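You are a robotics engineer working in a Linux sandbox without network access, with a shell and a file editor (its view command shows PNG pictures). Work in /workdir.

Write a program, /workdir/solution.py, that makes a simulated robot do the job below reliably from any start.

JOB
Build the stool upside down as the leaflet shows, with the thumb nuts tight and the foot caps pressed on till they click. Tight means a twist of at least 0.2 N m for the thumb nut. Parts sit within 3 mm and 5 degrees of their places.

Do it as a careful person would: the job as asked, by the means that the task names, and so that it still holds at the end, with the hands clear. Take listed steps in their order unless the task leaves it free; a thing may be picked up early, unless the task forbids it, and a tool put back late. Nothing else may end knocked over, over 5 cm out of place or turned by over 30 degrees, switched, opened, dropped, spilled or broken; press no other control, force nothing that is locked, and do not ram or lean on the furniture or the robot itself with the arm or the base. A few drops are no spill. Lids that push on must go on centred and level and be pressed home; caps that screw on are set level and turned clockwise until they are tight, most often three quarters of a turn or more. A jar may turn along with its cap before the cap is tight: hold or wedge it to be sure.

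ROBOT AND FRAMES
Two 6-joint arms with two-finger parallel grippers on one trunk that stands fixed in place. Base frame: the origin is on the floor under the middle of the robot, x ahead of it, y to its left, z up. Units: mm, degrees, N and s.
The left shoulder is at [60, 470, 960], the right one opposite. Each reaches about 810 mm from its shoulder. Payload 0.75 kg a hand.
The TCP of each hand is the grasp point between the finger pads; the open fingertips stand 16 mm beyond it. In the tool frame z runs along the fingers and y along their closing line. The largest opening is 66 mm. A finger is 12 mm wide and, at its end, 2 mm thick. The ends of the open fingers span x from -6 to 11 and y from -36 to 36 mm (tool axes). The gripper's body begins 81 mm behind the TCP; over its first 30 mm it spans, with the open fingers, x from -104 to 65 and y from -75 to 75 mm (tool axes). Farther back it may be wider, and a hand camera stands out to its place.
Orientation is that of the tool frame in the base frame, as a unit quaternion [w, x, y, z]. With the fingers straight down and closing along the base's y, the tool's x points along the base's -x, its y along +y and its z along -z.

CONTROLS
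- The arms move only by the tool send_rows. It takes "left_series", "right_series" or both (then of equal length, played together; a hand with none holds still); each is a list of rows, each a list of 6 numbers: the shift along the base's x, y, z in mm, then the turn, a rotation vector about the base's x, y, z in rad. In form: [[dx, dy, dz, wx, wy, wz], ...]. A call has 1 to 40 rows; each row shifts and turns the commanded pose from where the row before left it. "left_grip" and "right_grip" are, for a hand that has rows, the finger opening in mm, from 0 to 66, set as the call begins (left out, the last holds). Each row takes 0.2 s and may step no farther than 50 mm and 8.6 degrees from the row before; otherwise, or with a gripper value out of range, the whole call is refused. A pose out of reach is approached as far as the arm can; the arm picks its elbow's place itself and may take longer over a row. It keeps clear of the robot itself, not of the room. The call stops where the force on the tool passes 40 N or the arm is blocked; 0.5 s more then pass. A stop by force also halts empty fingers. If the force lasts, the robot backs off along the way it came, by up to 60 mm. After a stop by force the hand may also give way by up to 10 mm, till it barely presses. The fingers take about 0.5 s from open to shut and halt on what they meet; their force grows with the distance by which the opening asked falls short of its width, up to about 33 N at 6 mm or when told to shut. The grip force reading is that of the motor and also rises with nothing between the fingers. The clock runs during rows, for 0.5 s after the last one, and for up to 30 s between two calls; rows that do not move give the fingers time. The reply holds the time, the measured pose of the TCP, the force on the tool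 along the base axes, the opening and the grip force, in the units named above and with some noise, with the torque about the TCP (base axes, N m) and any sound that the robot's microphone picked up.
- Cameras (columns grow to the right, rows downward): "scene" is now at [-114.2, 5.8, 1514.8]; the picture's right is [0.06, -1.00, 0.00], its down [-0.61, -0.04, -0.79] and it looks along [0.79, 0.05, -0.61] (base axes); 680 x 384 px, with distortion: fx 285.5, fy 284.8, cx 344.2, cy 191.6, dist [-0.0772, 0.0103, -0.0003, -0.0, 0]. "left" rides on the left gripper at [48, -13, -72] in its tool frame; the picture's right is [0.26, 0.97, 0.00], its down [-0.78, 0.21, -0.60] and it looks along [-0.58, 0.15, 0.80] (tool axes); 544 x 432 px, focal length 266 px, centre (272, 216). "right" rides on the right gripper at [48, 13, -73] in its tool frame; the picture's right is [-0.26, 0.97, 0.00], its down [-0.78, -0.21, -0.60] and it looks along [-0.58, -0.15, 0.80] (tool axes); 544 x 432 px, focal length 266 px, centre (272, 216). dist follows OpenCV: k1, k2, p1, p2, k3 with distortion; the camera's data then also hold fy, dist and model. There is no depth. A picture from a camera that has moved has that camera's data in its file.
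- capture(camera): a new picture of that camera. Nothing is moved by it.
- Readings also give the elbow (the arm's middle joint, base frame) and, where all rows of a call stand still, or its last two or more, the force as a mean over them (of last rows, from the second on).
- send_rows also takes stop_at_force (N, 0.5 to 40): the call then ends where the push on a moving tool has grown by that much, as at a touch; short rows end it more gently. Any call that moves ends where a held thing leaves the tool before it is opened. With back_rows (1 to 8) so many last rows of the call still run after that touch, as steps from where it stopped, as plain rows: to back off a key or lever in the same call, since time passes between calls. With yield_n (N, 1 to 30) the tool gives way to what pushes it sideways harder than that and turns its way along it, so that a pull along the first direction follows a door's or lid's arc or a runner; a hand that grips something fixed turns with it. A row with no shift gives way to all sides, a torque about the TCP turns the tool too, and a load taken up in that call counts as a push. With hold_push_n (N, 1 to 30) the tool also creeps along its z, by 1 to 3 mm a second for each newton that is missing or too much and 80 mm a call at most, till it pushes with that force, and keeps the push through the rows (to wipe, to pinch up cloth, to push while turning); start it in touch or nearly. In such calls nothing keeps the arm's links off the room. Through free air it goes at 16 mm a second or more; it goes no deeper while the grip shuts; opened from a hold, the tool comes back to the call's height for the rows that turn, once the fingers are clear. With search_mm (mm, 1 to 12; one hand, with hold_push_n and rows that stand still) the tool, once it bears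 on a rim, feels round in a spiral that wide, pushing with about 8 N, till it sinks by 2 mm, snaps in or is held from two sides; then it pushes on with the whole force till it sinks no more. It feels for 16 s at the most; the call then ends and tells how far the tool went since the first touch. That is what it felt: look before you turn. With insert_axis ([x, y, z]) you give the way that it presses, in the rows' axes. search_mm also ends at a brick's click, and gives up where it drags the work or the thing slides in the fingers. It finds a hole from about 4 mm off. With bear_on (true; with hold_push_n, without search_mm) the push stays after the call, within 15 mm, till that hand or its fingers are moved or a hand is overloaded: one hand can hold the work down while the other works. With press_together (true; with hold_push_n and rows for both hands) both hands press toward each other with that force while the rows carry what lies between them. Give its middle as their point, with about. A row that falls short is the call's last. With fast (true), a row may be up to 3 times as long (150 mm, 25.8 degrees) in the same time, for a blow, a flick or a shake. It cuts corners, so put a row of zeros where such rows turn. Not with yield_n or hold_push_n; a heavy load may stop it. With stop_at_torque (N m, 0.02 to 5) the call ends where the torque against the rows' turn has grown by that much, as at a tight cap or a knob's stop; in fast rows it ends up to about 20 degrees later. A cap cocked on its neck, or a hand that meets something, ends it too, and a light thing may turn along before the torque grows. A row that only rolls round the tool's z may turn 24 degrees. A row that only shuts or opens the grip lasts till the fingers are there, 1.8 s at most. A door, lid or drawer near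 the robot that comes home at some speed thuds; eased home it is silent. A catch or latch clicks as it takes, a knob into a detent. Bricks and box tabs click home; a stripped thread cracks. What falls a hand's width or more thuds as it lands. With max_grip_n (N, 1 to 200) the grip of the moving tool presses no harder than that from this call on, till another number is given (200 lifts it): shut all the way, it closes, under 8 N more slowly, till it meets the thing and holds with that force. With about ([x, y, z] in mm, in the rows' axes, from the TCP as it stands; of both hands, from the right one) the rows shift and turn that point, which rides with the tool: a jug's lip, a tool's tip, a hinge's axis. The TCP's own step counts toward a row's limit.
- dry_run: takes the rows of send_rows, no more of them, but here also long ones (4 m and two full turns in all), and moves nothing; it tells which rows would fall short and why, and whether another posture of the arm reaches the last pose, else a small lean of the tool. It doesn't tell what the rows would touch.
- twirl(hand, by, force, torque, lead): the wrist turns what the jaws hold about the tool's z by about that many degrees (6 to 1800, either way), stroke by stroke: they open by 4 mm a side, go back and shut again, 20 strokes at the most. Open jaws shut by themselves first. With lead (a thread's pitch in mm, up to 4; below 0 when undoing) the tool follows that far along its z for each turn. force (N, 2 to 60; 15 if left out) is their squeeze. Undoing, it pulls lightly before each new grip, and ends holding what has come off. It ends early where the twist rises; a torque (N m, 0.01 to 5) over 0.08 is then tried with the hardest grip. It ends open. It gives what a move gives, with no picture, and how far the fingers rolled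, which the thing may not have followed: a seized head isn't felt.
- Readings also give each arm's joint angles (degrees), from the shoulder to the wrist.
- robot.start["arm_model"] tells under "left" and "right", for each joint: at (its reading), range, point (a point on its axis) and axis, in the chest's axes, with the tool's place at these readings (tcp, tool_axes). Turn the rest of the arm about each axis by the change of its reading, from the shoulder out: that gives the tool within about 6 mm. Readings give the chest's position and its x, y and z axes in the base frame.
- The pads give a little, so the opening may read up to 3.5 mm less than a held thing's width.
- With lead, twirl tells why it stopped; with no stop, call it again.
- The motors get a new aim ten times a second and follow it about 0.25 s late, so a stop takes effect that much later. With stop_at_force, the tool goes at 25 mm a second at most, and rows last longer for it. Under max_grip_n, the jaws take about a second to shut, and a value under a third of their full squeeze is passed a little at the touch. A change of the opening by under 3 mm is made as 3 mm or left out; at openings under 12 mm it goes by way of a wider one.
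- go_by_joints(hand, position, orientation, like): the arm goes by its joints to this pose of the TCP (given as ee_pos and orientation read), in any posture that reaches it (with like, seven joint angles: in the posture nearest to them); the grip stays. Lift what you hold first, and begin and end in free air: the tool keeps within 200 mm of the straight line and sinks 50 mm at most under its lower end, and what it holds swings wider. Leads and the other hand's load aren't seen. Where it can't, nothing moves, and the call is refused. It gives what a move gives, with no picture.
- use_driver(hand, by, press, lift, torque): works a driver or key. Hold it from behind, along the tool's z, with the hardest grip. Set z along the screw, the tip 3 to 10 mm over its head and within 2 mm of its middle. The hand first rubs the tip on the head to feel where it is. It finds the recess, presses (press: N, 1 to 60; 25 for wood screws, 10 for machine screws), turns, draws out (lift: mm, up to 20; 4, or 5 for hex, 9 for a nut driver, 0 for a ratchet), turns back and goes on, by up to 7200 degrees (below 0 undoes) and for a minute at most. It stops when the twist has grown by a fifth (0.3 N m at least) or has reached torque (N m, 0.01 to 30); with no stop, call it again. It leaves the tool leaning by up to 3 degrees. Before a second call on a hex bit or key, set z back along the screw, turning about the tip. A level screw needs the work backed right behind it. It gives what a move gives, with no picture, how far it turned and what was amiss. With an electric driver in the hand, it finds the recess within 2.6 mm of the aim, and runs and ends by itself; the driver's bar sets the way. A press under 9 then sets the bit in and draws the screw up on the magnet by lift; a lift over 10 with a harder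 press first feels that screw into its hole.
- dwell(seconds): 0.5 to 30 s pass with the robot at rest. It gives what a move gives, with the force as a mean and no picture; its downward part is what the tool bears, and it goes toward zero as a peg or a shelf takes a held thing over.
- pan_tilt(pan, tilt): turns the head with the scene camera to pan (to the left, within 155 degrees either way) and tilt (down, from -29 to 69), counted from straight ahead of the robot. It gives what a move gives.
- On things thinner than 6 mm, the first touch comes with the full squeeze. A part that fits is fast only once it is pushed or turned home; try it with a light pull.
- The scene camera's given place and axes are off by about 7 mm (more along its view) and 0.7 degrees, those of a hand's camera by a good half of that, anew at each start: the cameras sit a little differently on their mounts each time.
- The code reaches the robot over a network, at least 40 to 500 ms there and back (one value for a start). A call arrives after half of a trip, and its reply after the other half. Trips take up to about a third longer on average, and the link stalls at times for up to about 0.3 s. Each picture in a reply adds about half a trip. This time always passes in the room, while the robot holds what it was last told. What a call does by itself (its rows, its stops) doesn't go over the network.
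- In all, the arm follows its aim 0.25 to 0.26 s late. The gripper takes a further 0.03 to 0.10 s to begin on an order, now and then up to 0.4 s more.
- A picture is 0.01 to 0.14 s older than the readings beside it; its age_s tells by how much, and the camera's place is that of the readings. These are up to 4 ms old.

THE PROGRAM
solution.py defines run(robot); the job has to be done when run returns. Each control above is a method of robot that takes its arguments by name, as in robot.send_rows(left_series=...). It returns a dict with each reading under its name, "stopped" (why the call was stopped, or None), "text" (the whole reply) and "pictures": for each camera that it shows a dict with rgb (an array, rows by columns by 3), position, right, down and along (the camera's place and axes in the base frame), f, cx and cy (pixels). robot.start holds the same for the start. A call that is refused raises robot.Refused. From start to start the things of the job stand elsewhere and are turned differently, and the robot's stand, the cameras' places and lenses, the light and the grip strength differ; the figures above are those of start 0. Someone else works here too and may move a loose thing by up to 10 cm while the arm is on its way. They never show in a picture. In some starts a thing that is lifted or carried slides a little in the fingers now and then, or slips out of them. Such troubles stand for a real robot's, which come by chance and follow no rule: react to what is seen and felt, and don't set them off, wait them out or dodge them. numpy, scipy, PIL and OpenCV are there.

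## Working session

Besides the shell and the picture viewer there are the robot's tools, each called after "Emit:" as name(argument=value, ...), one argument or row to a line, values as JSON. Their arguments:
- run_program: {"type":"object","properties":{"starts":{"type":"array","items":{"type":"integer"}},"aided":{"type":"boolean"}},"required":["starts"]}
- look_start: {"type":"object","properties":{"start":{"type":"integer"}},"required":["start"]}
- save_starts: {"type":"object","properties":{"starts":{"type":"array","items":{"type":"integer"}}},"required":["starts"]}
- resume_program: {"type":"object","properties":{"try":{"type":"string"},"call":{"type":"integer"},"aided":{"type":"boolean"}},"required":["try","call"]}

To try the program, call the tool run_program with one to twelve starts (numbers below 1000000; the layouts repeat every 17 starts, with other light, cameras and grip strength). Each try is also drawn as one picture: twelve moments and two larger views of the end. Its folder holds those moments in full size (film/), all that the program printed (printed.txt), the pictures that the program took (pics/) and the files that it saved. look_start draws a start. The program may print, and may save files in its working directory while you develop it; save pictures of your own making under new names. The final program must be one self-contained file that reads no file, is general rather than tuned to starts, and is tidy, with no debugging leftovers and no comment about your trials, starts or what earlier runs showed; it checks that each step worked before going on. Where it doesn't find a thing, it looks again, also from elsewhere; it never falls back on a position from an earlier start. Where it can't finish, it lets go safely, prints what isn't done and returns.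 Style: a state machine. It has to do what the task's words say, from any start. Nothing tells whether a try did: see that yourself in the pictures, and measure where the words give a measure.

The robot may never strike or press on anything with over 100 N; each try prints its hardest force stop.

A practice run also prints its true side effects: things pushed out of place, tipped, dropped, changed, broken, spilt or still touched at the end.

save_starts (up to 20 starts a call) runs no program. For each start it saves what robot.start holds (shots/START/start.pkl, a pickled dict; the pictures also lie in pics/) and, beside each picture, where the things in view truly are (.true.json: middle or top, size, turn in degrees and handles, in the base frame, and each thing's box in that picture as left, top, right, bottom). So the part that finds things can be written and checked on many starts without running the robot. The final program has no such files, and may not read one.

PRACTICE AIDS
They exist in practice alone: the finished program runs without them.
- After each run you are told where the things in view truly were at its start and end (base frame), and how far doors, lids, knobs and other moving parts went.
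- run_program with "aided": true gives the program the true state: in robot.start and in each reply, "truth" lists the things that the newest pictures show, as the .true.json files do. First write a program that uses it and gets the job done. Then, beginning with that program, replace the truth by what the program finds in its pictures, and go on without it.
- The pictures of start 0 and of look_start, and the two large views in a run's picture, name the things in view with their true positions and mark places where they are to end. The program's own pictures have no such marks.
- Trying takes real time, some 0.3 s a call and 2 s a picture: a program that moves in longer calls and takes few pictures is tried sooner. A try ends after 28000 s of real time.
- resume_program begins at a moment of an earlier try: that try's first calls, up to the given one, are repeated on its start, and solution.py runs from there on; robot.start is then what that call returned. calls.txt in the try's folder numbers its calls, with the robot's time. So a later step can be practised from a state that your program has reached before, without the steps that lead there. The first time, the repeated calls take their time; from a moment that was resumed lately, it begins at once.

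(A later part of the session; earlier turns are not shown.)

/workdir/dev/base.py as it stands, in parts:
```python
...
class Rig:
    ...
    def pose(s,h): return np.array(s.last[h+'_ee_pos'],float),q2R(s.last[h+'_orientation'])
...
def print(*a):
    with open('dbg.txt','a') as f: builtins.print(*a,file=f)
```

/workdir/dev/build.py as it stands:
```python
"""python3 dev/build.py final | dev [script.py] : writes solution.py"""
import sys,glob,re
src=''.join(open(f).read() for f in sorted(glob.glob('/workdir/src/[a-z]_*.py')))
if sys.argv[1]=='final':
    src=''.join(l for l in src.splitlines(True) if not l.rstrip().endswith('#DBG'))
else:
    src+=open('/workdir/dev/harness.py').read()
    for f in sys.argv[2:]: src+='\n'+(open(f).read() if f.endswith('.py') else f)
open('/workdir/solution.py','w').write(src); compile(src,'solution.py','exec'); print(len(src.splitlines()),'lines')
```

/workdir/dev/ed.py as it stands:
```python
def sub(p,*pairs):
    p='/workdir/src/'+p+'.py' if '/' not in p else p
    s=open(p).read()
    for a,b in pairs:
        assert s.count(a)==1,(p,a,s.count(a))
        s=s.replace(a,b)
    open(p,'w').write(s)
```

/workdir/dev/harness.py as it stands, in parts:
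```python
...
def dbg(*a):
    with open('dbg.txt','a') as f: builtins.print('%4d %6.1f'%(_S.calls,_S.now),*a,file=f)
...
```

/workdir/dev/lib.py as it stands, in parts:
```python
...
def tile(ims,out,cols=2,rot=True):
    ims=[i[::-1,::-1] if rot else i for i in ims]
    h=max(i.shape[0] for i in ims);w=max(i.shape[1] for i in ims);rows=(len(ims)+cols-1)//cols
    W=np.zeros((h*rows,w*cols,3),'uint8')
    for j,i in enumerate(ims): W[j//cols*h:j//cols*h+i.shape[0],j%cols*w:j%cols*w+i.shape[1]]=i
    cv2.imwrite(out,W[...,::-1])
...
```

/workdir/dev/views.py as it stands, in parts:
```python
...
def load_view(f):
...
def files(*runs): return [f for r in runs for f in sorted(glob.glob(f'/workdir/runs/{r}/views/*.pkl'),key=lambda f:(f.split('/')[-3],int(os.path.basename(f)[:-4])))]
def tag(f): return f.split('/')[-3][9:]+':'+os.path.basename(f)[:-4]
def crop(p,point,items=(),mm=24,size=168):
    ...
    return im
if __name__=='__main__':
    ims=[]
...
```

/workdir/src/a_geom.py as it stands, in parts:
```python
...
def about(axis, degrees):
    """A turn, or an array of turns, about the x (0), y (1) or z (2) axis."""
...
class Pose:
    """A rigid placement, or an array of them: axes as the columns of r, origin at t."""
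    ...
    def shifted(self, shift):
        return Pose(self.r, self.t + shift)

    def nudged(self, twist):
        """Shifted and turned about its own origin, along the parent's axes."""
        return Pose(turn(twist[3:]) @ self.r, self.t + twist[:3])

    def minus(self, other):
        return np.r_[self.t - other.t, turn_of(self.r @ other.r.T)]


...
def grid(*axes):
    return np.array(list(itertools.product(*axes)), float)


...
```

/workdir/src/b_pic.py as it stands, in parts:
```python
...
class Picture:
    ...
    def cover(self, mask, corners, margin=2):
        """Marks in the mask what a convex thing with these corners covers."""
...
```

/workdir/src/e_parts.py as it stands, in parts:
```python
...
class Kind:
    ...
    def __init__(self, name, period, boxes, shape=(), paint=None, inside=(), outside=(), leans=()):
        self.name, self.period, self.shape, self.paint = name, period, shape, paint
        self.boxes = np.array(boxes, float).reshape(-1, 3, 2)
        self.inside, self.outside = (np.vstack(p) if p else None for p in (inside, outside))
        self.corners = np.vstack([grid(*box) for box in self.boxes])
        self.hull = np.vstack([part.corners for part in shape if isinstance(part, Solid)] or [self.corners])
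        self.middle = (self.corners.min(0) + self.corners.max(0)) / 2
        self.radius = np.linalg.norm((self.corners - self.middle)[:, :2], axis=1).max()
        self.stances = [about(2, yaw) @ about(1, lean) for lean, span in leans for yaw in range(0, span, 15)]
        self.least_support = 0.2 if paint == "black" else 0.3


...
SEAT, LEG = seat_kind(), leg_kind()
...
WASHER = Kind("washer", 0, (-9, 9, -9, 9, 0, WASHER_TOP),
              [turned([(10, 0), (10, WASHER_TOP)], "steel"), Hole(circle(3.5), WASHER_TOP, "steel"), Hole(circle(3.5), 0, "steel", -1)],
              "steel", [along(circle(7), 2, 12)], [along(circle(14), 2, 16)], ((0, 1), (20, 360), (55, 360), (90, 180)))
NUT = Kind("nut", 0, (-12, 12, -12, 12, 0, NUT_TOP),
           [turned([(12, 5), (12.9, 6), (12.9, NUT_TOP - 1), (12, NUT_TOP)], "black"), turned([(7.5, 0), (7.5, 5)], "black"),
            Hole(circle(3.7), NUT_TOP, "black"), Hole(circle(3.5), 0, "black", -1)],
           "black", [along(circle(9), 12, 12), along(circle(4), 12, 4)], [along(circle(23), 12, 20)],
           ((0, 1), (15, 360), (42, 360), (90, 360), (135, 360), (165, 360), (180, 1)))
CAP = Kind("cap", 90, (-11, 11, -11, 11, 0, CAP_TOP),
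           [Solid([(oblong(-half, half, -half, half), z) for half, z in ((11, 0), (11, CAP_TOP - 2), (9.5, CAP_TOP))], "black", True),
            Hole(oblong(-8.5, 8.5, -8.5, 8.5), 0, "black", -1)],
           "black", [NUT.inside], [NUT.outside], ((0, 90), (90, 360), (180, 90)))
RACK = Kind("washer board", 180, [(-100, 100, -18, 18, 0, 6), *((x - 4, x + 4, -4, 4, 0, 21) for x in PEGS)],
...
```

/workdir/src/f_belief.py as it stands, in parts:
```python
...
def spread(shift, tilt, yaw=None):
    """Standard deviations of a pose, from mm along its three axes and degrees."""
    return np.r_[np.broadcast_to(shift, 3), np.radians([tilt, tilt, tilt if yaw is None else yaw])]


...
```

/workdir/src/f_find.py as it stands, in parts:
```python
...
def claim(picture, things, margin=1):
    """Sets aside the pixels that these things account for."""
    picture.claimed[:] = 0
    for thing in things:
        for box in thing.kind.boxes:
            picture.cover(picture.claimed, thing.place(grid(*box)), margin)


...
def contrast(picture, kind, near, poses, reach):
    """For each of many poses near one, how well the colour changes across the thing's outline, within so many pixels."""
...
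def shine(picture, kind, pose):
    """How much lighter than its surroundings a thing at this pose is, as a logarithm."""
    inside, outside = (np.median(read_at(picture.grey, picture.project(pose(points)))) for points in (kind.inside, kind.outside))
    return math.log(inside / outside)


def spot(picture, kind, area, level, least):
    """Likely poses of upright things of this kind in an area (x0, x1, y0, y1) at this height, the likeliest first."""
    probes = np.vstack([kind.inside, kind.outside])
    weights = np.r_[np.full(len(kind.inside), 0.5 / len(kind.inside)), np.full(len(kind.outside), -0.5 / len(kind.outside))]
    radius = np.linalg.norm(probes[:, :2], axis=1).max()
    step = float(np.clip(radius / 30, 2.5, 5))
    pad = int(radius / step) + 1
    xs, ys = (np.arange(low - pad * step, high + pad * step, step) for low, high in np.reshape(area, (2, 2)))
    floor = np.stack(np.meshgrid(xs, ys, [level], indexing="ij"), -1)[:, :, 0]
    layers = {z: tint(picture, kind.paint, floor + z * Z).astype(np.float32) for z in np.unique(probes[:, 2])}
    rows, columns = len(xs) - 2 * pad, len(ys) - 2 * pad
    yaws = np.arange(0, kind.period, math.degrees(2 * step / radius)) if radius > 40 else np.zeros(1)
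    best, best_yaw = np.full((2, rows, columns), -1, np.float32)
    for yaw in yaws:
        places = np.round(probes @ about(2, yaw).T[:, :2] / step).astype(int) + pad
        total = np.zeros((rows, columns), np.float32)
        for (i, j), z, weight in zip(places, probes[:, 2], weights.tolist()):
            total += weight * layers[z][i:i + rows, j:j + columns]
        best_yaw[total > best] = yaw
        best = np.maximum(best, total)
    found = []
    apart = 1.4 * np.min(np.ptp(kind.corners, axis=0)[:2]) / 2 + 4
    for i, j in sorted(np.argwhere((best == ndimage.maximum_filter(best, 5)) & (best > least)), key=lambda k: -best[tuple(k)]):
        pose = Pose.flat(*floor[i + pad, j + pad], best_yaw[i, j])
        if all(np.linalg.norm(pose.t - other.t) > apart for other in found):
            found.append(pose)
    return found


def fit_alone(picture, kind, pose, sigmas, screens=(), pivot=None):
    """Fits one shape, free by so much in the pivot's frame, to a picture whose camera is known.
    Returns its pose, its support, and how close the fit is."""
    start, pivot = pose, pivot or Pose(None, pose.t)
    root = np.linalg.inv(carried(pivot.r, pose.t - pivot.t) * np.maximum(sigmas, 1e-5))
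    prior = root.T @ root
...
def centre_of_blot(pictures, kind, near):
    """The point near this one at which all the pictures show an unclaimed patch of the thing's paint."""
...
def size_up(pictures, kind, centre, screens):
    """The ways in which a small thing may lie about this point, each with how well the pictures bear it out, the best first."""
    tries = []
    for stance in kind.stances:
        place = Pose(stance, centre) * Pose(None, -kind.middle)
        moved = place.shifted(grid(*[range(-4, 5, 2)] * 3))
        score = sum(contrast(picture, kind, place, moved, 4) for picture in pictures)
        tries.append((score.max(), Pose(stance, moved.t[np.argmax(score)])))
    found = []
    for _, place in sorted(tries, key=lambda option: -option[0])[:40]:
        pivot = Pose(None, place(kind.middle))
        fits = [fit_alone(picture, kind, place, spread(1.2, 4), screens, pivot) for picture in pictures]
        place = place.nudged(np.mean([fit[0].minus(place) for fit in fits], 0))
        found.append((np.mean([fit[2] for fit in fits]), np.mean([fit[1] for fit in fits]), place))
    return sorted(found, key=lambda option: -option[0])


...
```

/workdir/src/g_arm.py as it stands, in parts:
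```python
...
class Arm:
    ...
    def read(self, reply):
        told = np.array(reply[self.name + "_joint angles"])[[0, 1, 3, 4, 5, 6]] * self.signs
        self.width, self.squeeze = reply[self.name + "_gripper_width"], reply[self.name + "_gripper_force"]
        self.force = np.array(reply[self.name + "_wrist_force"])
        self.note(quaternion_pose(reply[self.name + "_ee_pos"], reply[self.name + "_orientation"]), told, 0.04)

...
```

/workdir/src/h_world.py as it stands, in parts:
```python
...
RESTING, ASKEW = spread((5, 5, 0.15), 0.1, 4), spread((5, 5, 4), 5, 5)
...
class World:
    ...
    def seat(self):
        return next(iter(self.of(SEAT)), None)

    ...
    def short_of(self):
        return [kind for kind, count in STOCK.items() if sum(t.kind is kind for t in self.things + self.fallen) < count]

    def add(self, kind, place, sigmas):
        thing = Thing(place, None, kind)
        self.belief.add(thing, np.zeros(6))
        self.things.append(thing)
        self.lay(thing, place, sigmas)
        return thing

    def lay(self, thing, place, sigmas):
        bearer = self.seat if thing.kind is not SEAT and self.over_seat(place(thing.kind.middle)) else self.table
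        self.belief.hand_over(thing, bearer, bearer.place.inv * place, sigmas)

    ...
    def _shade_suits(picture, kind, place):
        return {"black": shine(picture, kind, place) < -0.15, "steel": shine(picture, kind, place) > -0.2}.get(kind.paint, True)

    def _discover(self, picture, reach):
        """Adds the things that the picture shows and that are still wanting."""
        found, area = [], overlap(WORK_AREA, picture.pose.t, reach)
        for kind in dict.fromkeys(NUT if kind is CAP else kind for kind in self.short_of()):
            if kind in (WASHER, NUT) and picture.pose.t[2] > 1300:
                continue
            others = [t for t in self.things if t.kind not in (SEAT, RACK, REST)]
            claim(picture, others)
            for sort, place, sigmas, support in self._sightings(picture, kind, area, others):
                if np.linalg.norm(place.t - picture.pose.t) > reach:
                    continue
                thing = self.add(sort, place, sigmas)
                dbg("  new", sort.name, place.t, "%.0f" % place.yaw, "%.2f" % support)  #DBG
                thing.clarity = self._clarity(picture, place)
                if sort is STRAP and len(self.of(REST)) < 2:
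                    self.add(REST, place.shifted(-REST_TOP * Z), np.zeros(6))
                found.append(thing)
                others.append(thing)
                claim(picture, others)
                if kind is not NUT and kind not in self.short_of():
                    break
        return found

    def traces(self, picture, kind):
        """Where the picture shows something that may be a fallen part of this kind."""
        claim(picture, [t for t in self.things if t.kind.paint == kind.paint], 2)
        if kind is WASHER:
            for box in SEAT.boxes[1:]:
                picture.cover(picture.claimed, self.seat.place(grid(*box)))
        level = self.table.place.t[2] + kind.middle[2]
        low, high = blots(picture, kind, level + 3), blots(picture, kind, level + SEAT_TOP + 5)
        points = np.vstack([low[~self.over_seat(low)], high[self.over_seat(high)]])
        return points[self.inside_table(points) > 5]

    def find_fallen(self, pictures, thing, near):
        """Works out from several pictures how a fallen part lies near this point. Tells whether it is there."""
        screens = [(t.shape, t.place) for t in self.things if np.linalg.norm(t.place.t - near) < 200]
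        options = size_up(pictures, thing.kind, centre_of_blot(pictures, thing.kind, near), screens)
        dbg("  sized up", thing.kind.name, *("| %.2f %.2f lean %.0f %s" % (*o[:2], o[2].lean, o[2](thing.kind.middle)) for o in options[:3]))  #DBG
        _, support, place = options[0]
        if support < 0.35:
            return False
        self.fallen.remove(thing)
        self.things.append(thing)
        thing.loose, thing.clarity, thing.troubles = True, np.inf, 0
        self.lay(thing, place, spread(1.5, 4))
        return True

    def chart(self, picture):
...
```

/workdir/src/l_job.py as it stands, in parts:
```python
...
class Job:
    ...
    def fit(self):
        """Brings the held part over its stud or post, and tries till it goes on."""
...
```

View /tmp/m.png

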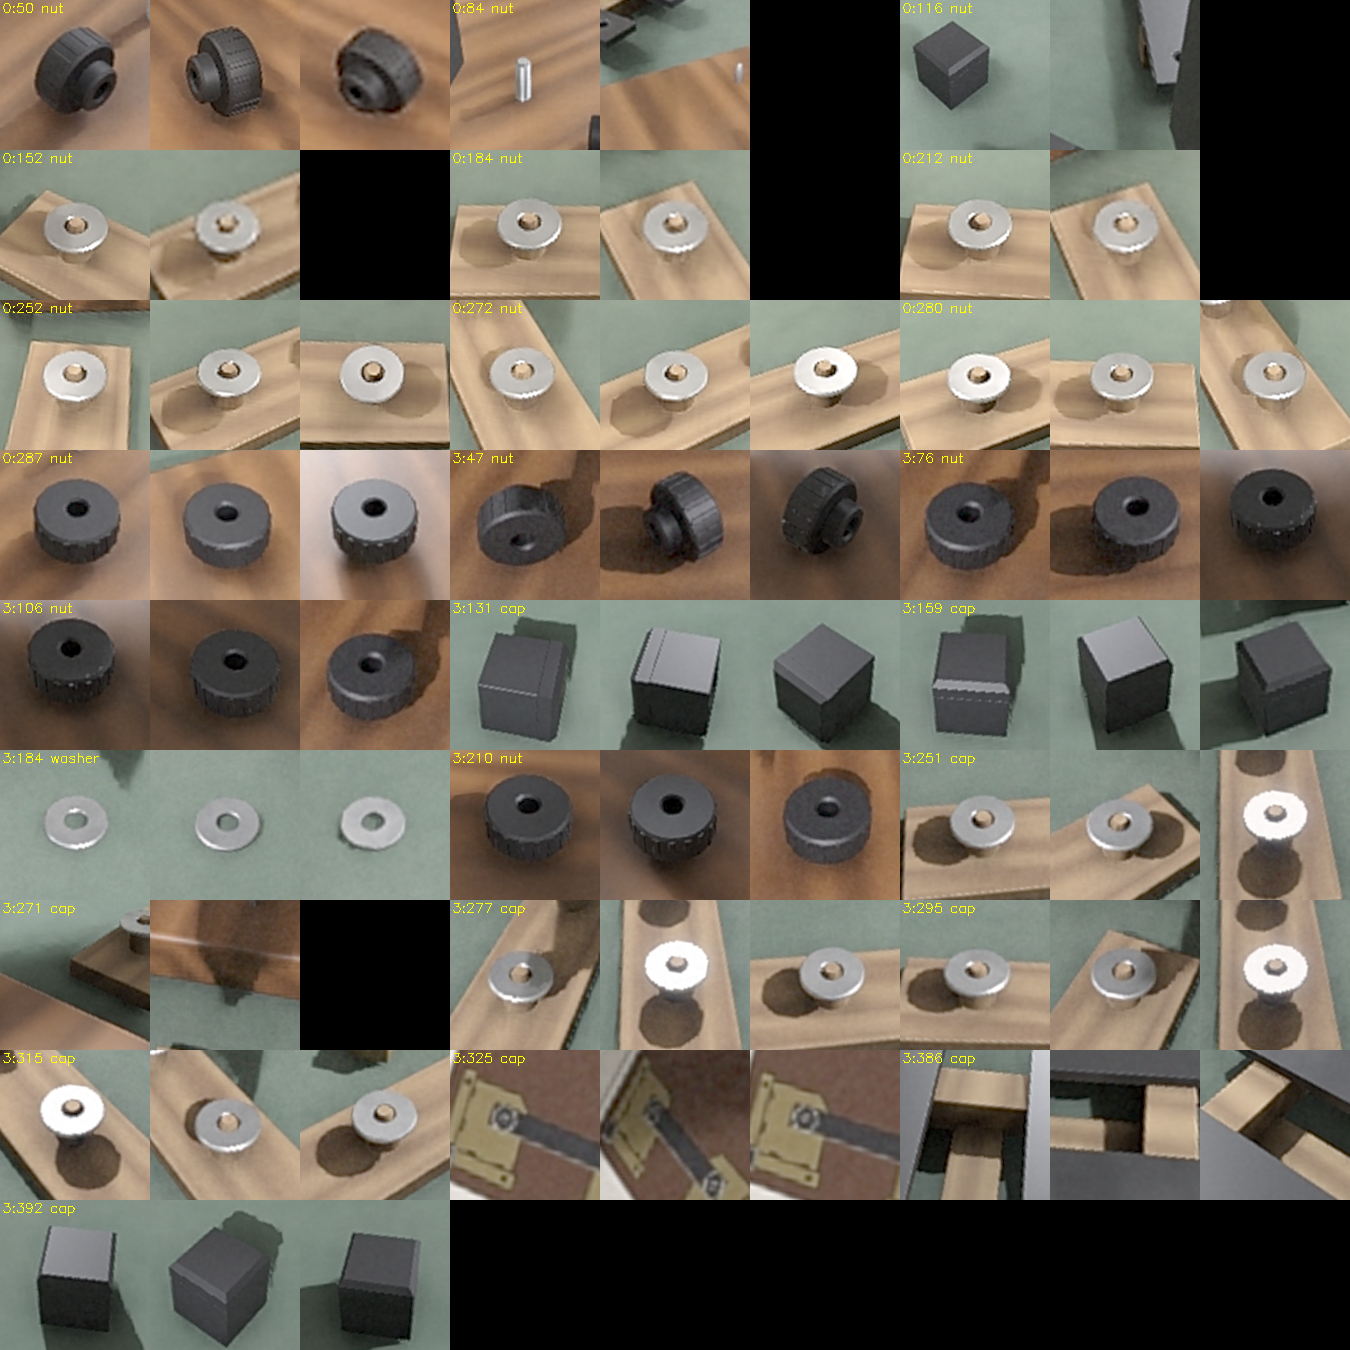

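```bash
cd /workdir; sed -i "s/^if __name__=='__main__':/if __name__=='__main__' and sys.argv[0].endswith('views.py'):/" dev/views.py
cat > /tmp/ed1.py <<'EOF'
exec(open('/workdir/dev/ed.py').read())
sub('h_world',
('''        claim(picture, [t for t in self.things if t.kind.paint == kind.paint], 2)
        if kind is WASHER:
            for box in SEAT.boxes[1:]:
                picture.cover(picture.claimed, self.seat.place(grid(*box)))
''','''        claim(picture, [t for t in self.things if t.kind.paint in ("black", "steel")], 2)
        for box in SEAT.boxes[1:]:
            picture.cover(picture.claimed, self.seat.place(grid(*box)))
'''),
('''        options = size_up(pictures, thing.kind, centre_of_blot(pictures, thing.kind, near), screens)
        dbg("  sized up", thing.kind.name, *("| %.2f %.2f lean %.0f %s" % (*o[:2], o[2].lean, o[2](thing.kind.middle)) for o in options[:3]))  #DBG
        _, support, place = options[0]
        if support < 0.35:
            return False
        self.fallen.remove(thing)
        self.things.append(thing)
        thing.loose, thing.clarity, thing.troubles = True, np.inf, 0
        self.lay(thing, place, spread(1.5, 4))
        return True
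''','''        centre = centre_of_blot(pictures, thing.kind, near)
        kinds = {kind for kind in self.short_of() + [t.kind for t in self.fallen] if kind.stances and kind.paint == thing.kind.paint}
        _, support, place, kind = max(((*size_up(pictures, kind, centre, screens), kind) for kind in kinds), key=lambda option: option[0])
        dbg("  sized up", kind.name, "%.2f %.2f lean %.0f" % (_, support, place.lean), place(kind.middle))  #DBG
        if support < 0.35 or not any(self._shade_suits(picture, kind, place) for picture in pictures):
            return False
        self.fallen = [t for t in self.fallen if t is not next((t for t in self.fallen if t.kind is kind), None)]
        self.add(kind, place, spread(1.5, 4) if place.lean else RESTING + spread((0, 0, 1), 1, 0)).clarity = np.inf
        return thing not in self.fallen
'''),
('''            if kind in (WASHER, NUT) and picture.pose.t[2] > 1300:
''','''            if kind.stances and (picture.pose.t[2] > 1300 or self.fallen):
'''))
sub('f_find',
('''    """The ways in which a small thing may lie about this point, each with how well the pictures bear it out, the best first."""
''','''    """The way in which a small thing most likely lies about this point: how close it fits, its support and its pose."""
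'''),
('''        fits = [fit_alone(picture, kind, place, spread(1.2, 4), screens, pivot) for picture in pictures]
        place = place.nudged(np.mean([fit[0].minus(place) for fit in fits], 0))
        found.append((np.mean([fit[2] for fit in fits]), np.mean([fit[1] for fit in fits]), place))
    return sorted(found, key=lambda option: -option[0])
''','''        fits = [fit_alone(picture, kind, place, spread(1.2, 0, 5), screens, pivot) for picture in pictures]
        place = place.nudged(np.mean([fit[0].minus(place) for fit in fits], 0) * (1, 1, 1, 0, 0, 1))
        found.append((np.mean([fit[2] for fit in fits]) - 0.02 * (round(place.lean) % 90 > 0), np.mean([fit[1] for fit in fits]), place))
    size_up.all = sorted(found, key=lambda option: -option[0])  #DBG
    return max(found, key=lambda option: option[0])
'''))
EOF
python3 /tmp/ed1.py; python3 dev/build.py dev
cat > /tmp/e1.py <<'EOF'
exec(open('/workdir/dev/views.py').read())
for f in files('028_start0','028_start3'):
    job,thing,P,point,truth=load_view(f)
    if len(P)<2: continue
    w=job.world
    tr=[[int(np.linalg.norm(q-point)) for q in w.traces(p,thing.kind) if np.linalg.norm(q-point)<40] for p in P]
    if not any(tr): print(tag(f),'no trace'); continue
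    c=centre_of_blot(P,thing.kind,point)
    screens = [(t.shape, t.place) for t in w.things if np.linalg.norm(t.place.t - point) < 200]
    s=''
    for kind in ([WASHER] if thing.kind is WASHER else [NUT,CAP]):
        t0=time.time(); cl,su,pl=size_up(P,kind,c,screens); seen={}
        for o in size_up.all: seen.setdefault(round(o[2].lean),o[0])
        s+=' | %s %.2f %.2f z%.0f %s sh%s'%(kind.name[:3],cl,su,pl(kind.hull)[:,2].min(),' '.join('%d:%.2f'%kv for kv in list(seen.items())[:3]),np.round([shine(p,kind,pl) for p in P],1))
    print(tag(f),thing.kind.name,tr,s,'%.1fs'%(time.time()-t0))
EOF
python3 /tmp/e1.py
```

```text
2792 lines
0:50 nut [[0], [0], [0]]  | nut 0.29 0.62 z761 90:0.29 15:0.20 42:0.18 sh[-1.2 -0.4 -0.7] | cap 0.20 0.44 z758 0:0.20 90:0.17 180:0.15 sh[-1.4 -0.8 -0.9] 1.0s
0:84 no trace
0:116 no trace
0:152 no trace
0:184 no trace
0:212 no trace
0:252 no trace
0:272 no trace
0:280 no trace
0:287 nut [[1], [2], [1]]  | nut 0.23 0.51 z759 15:0.23 180:0.21 90:0.19 sh[-0.4 -0.5 -0.3] | cap 0.18 0.39 z755 90:0.18 0:0.11 180:0.09 sh[-0.8 -0.4 -0.3] 1.2s
3:47 nut [[1], [3], [2]]  | nut 0.28 0.52 z761 90:0.28 15:0.20 135:0.15 sh[-0.8 -0.6 -0.6] | cap 0.18 0.41 z756 0:0.18 90:0.18 180:0.13 sh[-0.8 -1.4 -0.9] 1.1s
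3:76 nut [[3], [4], [2]]  | nut 0.16 0.38 z760 15:0.16 42:0.14 135:0.14 sh[-0.7 -0.6 -0.4] | cap 0.18 0.43 z755 90:0.18 0:0.14 180:0.14 sh[-0.6 -0.6 -0.4] 1.2s
3:106 nut [[4], [5], [2]]  | nut 0.16 0.38 z760 15:0.16 180:0.16 165:0.14 sh[-0.4 -0.3 -0.6] | cap 0.18 0.41 z757 90:0.18 0:0.13 180:0.12 sh[-0.4 -0.3 -0.5] 1.1s
3:131 cap [[1], [1], [0]]  | nut 0.13 0.29 z743 90:0.13 165:0.10 180:0.10 sh[-0.7  0.1 -0.3] | cap 0.37 0.67 z740 90:0.37 180:0.21 0:0.16 sh[-0.   0.5  0.4] 1.0s
3:159 cap [[2], [1], [0]]  | nut 0.13 0.30 z742 90:0.13 135:0.10 180:0.10 sh[-0.2  0.1  0.4] | cap 0.42 0.68 z741 0:0.42 180:0.27 90:0.25 sh[-0.7 -1.3 -0.9] 0.9s
3:184 washer [[1], [1], [2]]  | was 0.37 0.79 z741 0:0.37 90:0.28 20:0.27 sh[0.2 0.2 0.4] 1.0s
3:210 nut [[4], [4], [1]]  | nut 0.20 0.43 z761 90:0.20 15:0.20 135:0.17 sh[-0.2  0.2 -0.5] | cap 0.18 0.41 z757 90:0.18 0:0.14 180:0.12 sh[-0.1 -0.7 -0.6] 1.0s
3:251 cap [[], [], [32]]  | nut 0.10 0.26 z727 135:0.10 90:0.09 42:0.09 sh[-0.5 -0.9 -1. ] | cap 0.18 0.33 z722 0:0.18 180:0.15 90:0.13 sh[-0.5 -0.5 -1.5] 0.8s
3:271 cap [[14, 36], [14]]  | nut 0.16 0.28 z747 135:0.16 90:0.08 165:0.07 sh[ 0.1 -0.8] | cap 0.09 0.21 z754 90:0.09 180:0.08 0:0.08 sh[-0.8 -0.6] 0.9s
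3:277 no trace
3:295 cap [[], [], [32]]  | nut 0.05 0.13 z769 135:0.05 90:0.04 165:0.04 sh[ 0.  -0.7 -0. ] | cap 0.10 0.20 z772 90:0.10 180:0.07 0:0.06 sh[ 0.  -0.5 -0. ] 1.0s
3:315 no trace
3:325 no trace
3:386 cap [[2], [1], [1]]  | nut 0.17 0.25 z737 90:0.17 135:0.08 180:0.07 sh[-1.8 -0.2 -0.4] | cap 0.21 0.33 z736 90:0.21 180:0.17 0:0.12 sh[-1.6 -1.1 -1.2] 1.0s
3:392 cap [[1], [2], [2]]  | nut 0.16 0.32 z744 135:0.16 42:0.12 90:0.11 sh[-0.  -0.7 -0.7] | cap 0.45 0.70 z740 0:0.45 90:0.27 180:0.26 sh[-0.6 -0.7 -0.9] 0.8s
```

```bash
cd /workdir; cat > /tmp/e2.py <<'EOF'
exec(open('/workdir/dev/views.py').read())
ims=[]
for f in files('028_start0','028_start3'):
    if tag(f) not in ('0:50','0:287','3:76','3:210','3:131'): continue
    job,thing,P,point,truth=load_view(f); w=job.world
    c=centre_of_blot(P,thing.kind,point); kind=thing.kind
    cl,su,pl=size_up(P,kind,c,[])
    if tag(f) in ('0:287','3:76','3:210'):
        st=kind.stances; kind.stances=st[:1]; print(tag(f),'best',cl,su,pl.lean,end=' '); cl,su,pl=size_up(P,kind,c,[]); kind.stances=st; print('upright',cl,su,pl.t, c, [np.round(fit_alone(p,kind,pl,spread(3,0))[1:],2) for p in P])
    ims.append(np.hstack([crop(p,c,[(kind,pl)],20,230) for p in P]))
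tile(ims,'/tmp/m.png',2,False)
EOF
python3 /tmp/e2.py
```

```text
0:287 best 0.2298110105613712 0.5072878454389826 15.000000000000018 upright 0.3802803906522448 0.6712738022233754 [514.57 181.87 760.45] [514.51 182.5  769.49] [array([0.81, 0.5 ]), array([0.47, 0.28]), array([0.72, 0.43])]
3:76 best 0.16334925612475926 0.38302077031659615 14.999999999999996 upright 0.3143013452463414 0.5214292078766818 [344.82  28.51 761.97] [345.1   31.42 769.93] [array([0.46, 0.24]), array([0.45, 0.29]), array([0.64, 0.4 ])]
3:210 best 0.19898402274078186 0.38538854571798975 14.999999999999945 upright 0.31953584439287946 0.5787958516169144 [405.86  49.12 762.11] [405.32  49.68 770.11] [array([0.64, 0.33]), array([0.76, 0.46]), array([0.37, 0.19])]
```

View /tmp/m.png

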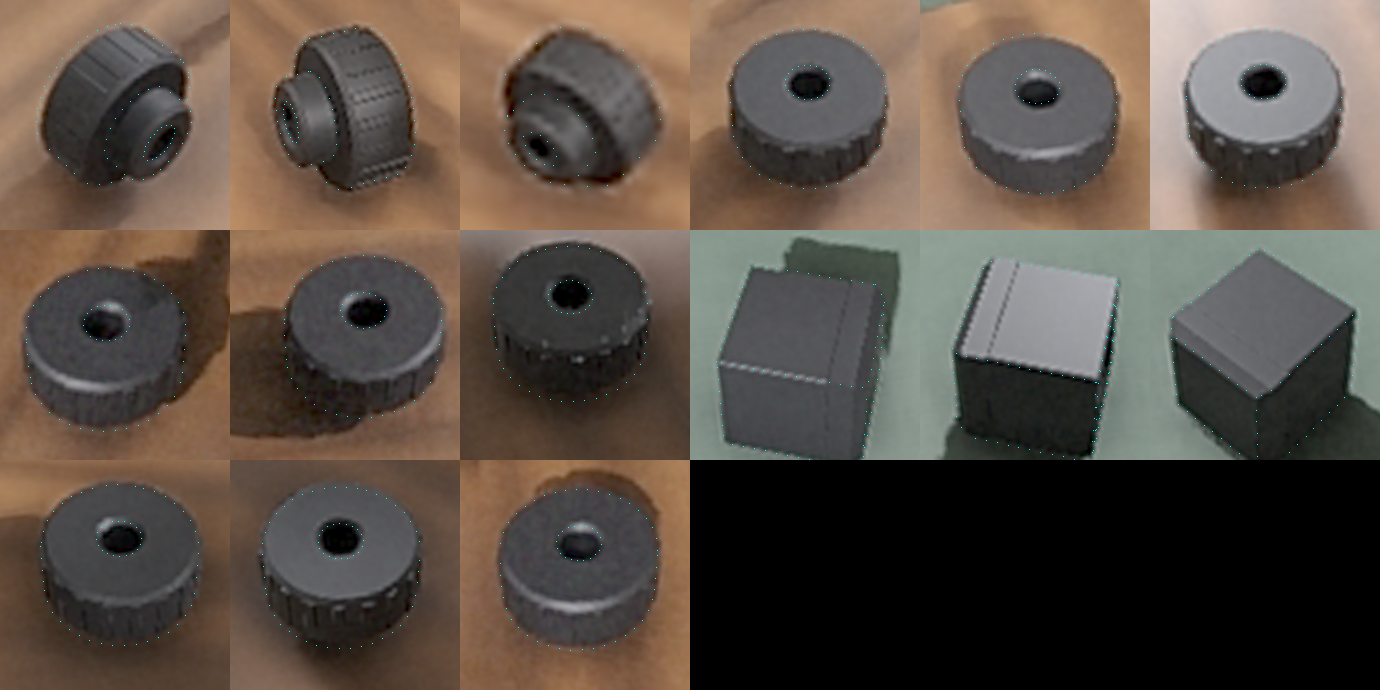

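```bash
cd /workdir; cat > /tmp/ed1.py <<'EOF'
exec(open('/workdir/dev/ed.py').read())
s=open('/workdir/src/f_find.py').read()
a=s.index('    tries = []\n    for stance in kind.stances:'); b=s.index('    size_up.all')
s=s[:a]+'''    found = []
    for stances in kind.stances:
        tries = []
        for stance in stances:
            place = Pose(stance, centre) * Pose(None, -kind.middle)
            moved = place.shifted(grid(*[range(-4, 5, 2)] * 3))
            score = sum(contrast(picture, kind, place, moved, 4) for picture in pictures)
            tries.append((score.max(), Pose(stance, moved.t[np.argmax(score)])))
        for _, place in sorted(tries, key=lambda option: -option[0])[:12]:
            fits = [fit_alone(picture, kind, place, spread(1.2, 0, 5), screens, Pose(None, place(kind.middle))) for picture in pictures]
            place = place.nudged(np.mean([fit[0].minus(place) for fit in fits], 0) * (1, 1, 1, 0, 0, 1))
            unusual = round(place.lean) % 90 > 0
            found.append((np.mean([fit[2] for fit in fits]) - 0.02 * unusual, np.mean([fit[1] for fit in fits]), place))
'''+s[b:]
open('/workdir/src/f_find.py','w').write(s)
sub('e_parts',('self.stances = [about(2, yaw) @ about(1, lean) for lean, span in leans for yaw in range(0, span, 15)]','self.stances = [about(2, np.arange(0, span, 15)) @ about(1, lean) for lean, span in leans]'),
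('((0, 90), (90, 360), (180, 90)))','((0, 90), (15, 360), (75, 360), (90, 360), (105, 360), (165, 360), (180, 90)))'))
sub('h_world',('''        _, support, place, kind = max(((*size_up(pictures, kind, centre, screens), kind) for kind in kinds), key=lambda option: option[0])
        dbg("  sized up", kind.name, "%.2f %.2f lean %.0f" % (_, support, place.lean), place(kind.middle))  #DBG
        if support < 0.35 or not any(self._shade_suits(picture, kind, place) for picture in pictures):
''','''        closeness, support, place, kind = max(((*size_up(pictures, k, centre, screens), k) for k in kinds), key=lambda option: option[0])
        dbg("  sized up", kind.name, "%.2f %.2f lean %.0f" % (closeness, support, place.lean), place(kind.middle))  #DBG
        if closeness < 0.2 or support < 0.42 or clearance_of(kind, place, self.table.place.t[2]) < -4:
'''.replace('clearance_of(kind, place, self.table.place.t[2]) < -4','place(kind.hull)[:, 2].min() < self.table.place.t[2] - 4')),
('''        self.fallen = [t for t in self.fallen if t is not next((t for t in self.fallen if t.kind is kind), None)]
        self.add(kind, place, spread(1.5, 4) if place.lean else RESTING + spread((0, 0, 1), 1, 0)).clarity = np.inf
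''','''        for lost in [t for t in self.fallen if t.kind is kind][:1]:
            self.fallen.remove(lost)
        self.add(kind, place, spread(1.5, 4 if place.lean > 5 else 1, 4)).clarity = np.inf
'''))
EOF
python3 /tmp/ed1.py; python3 dev/build.py dev;  python3 /tmp/e1.py | grep -v "no trace" | sed 's/sh\[[^]]*\]//g'
```

```text
2794 lines
0:50 nut [[0], [0], [0]]  | nut 0.32 0.62 z759 90:0.32 0:0.21 15:0.20  | cap 0.20 0.44 z758 0:0.20 90:0.16 180:0.15  2.7s
0:287 nut [[1], [2], [1]]  | nut 0.38 0.67 z760 0:0.38 15:0.23 180:0.21  | cap 0.18 0.39 z755 90:0.18 15:0.13 105:0.13  3.1s
3:47 nut [[1], [3], [2]]  | nut 0.28 0.52 z761 90:0.28 15:0.20 0:0.17  | cap 0.18 0.41 z756 0:0.18 90:0.18 165:0.15  2.6s
3:76 nut [[3], [4], [2]]  | nut 0.31 0.52 z762 0:0.31 90:0.18 15:0.16  | cap 0.17 0.41 z755 90:0.17 75:0.15 0:0.14  2.2s
3:106 nut [[4], [5], [2]]  | nut 0.31 0.53 z762 0:0.31 90:0.19 15:0.16  | cap 0.18 0.42 z757 90:0.18 75:0.15 105:0.14  2.1s
3:131 cap [[1], [1], [0]]  | nut 0.15 0.32 z744 90:0.15 0:0.13 42:0.11  | cap 0.37 0.67 z740 90:0.37 180:0.21 105:0.19  2.1s
3:159 cap [[2], [1], [0]]  | nut 0.13 0.28 z742 90:0.13 0:0.13 15:0.10  | cap 0.42 0.68 z741 0:0.42 180:0.27 90:0.25  2.0s
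3:184 washer [[1], [1], [2]]  | was 0.37 0.79 z741 0:0.37 90:0.28 20:0.27  0.9s
3:210 nut [[4], [4], [1]]  | nut 0.32 0.58 z762 0:0.32 90:0.21 15:0.20  | cap 0.18 0.45 z757 90:0.18 0:0.14 75:0.13  2.2s
3:251 cap [[], [], [32]]  | nut 0.10 0.18 z729 0:0.10 90:0.10 135:0.10  | cap 0.18 0.33 z722 0:0.18 180:0.15 105:0.14  1.8s
3:271 cap [[14, 36], [14]]  | nut 0.19 0.33 z746 42:0.19 135:0.16 90:0.09  | cap 0.10 0.26 z752 75:0.10 15:0.09 90:0.09  1.9s
3:295 cap [[], [], [32]]  | nut 0.06 0.13 z768 90:0.06 135:0.05 0:0.04  | cap 0.09 0.18 z773 90:0.09 75:0.07 180:0.07  2.1s
3:386 cap [[2], [1], [1]]  | nut 0.17 0.25 z737 90:0.17 135:0.09 42:0.09  | cap 0.24 0.37 z734 75:0.24 105:0.22 90:0.21  2.2s
3:392 cap [[1], [2], [2]]  | nut 0.16 0.32 z744 135:0.16 90:0.14 42:0.12  | cap 0.45 0.70 z740 0:0.45 90:0.27 180:0.26  1.9s
```

```bash
cd /workdir
python3 dev/build.py dev "STOP_AT=lambda job: job.upsets>=14 or _S.now>2700"
```

```text
2796 lines
```

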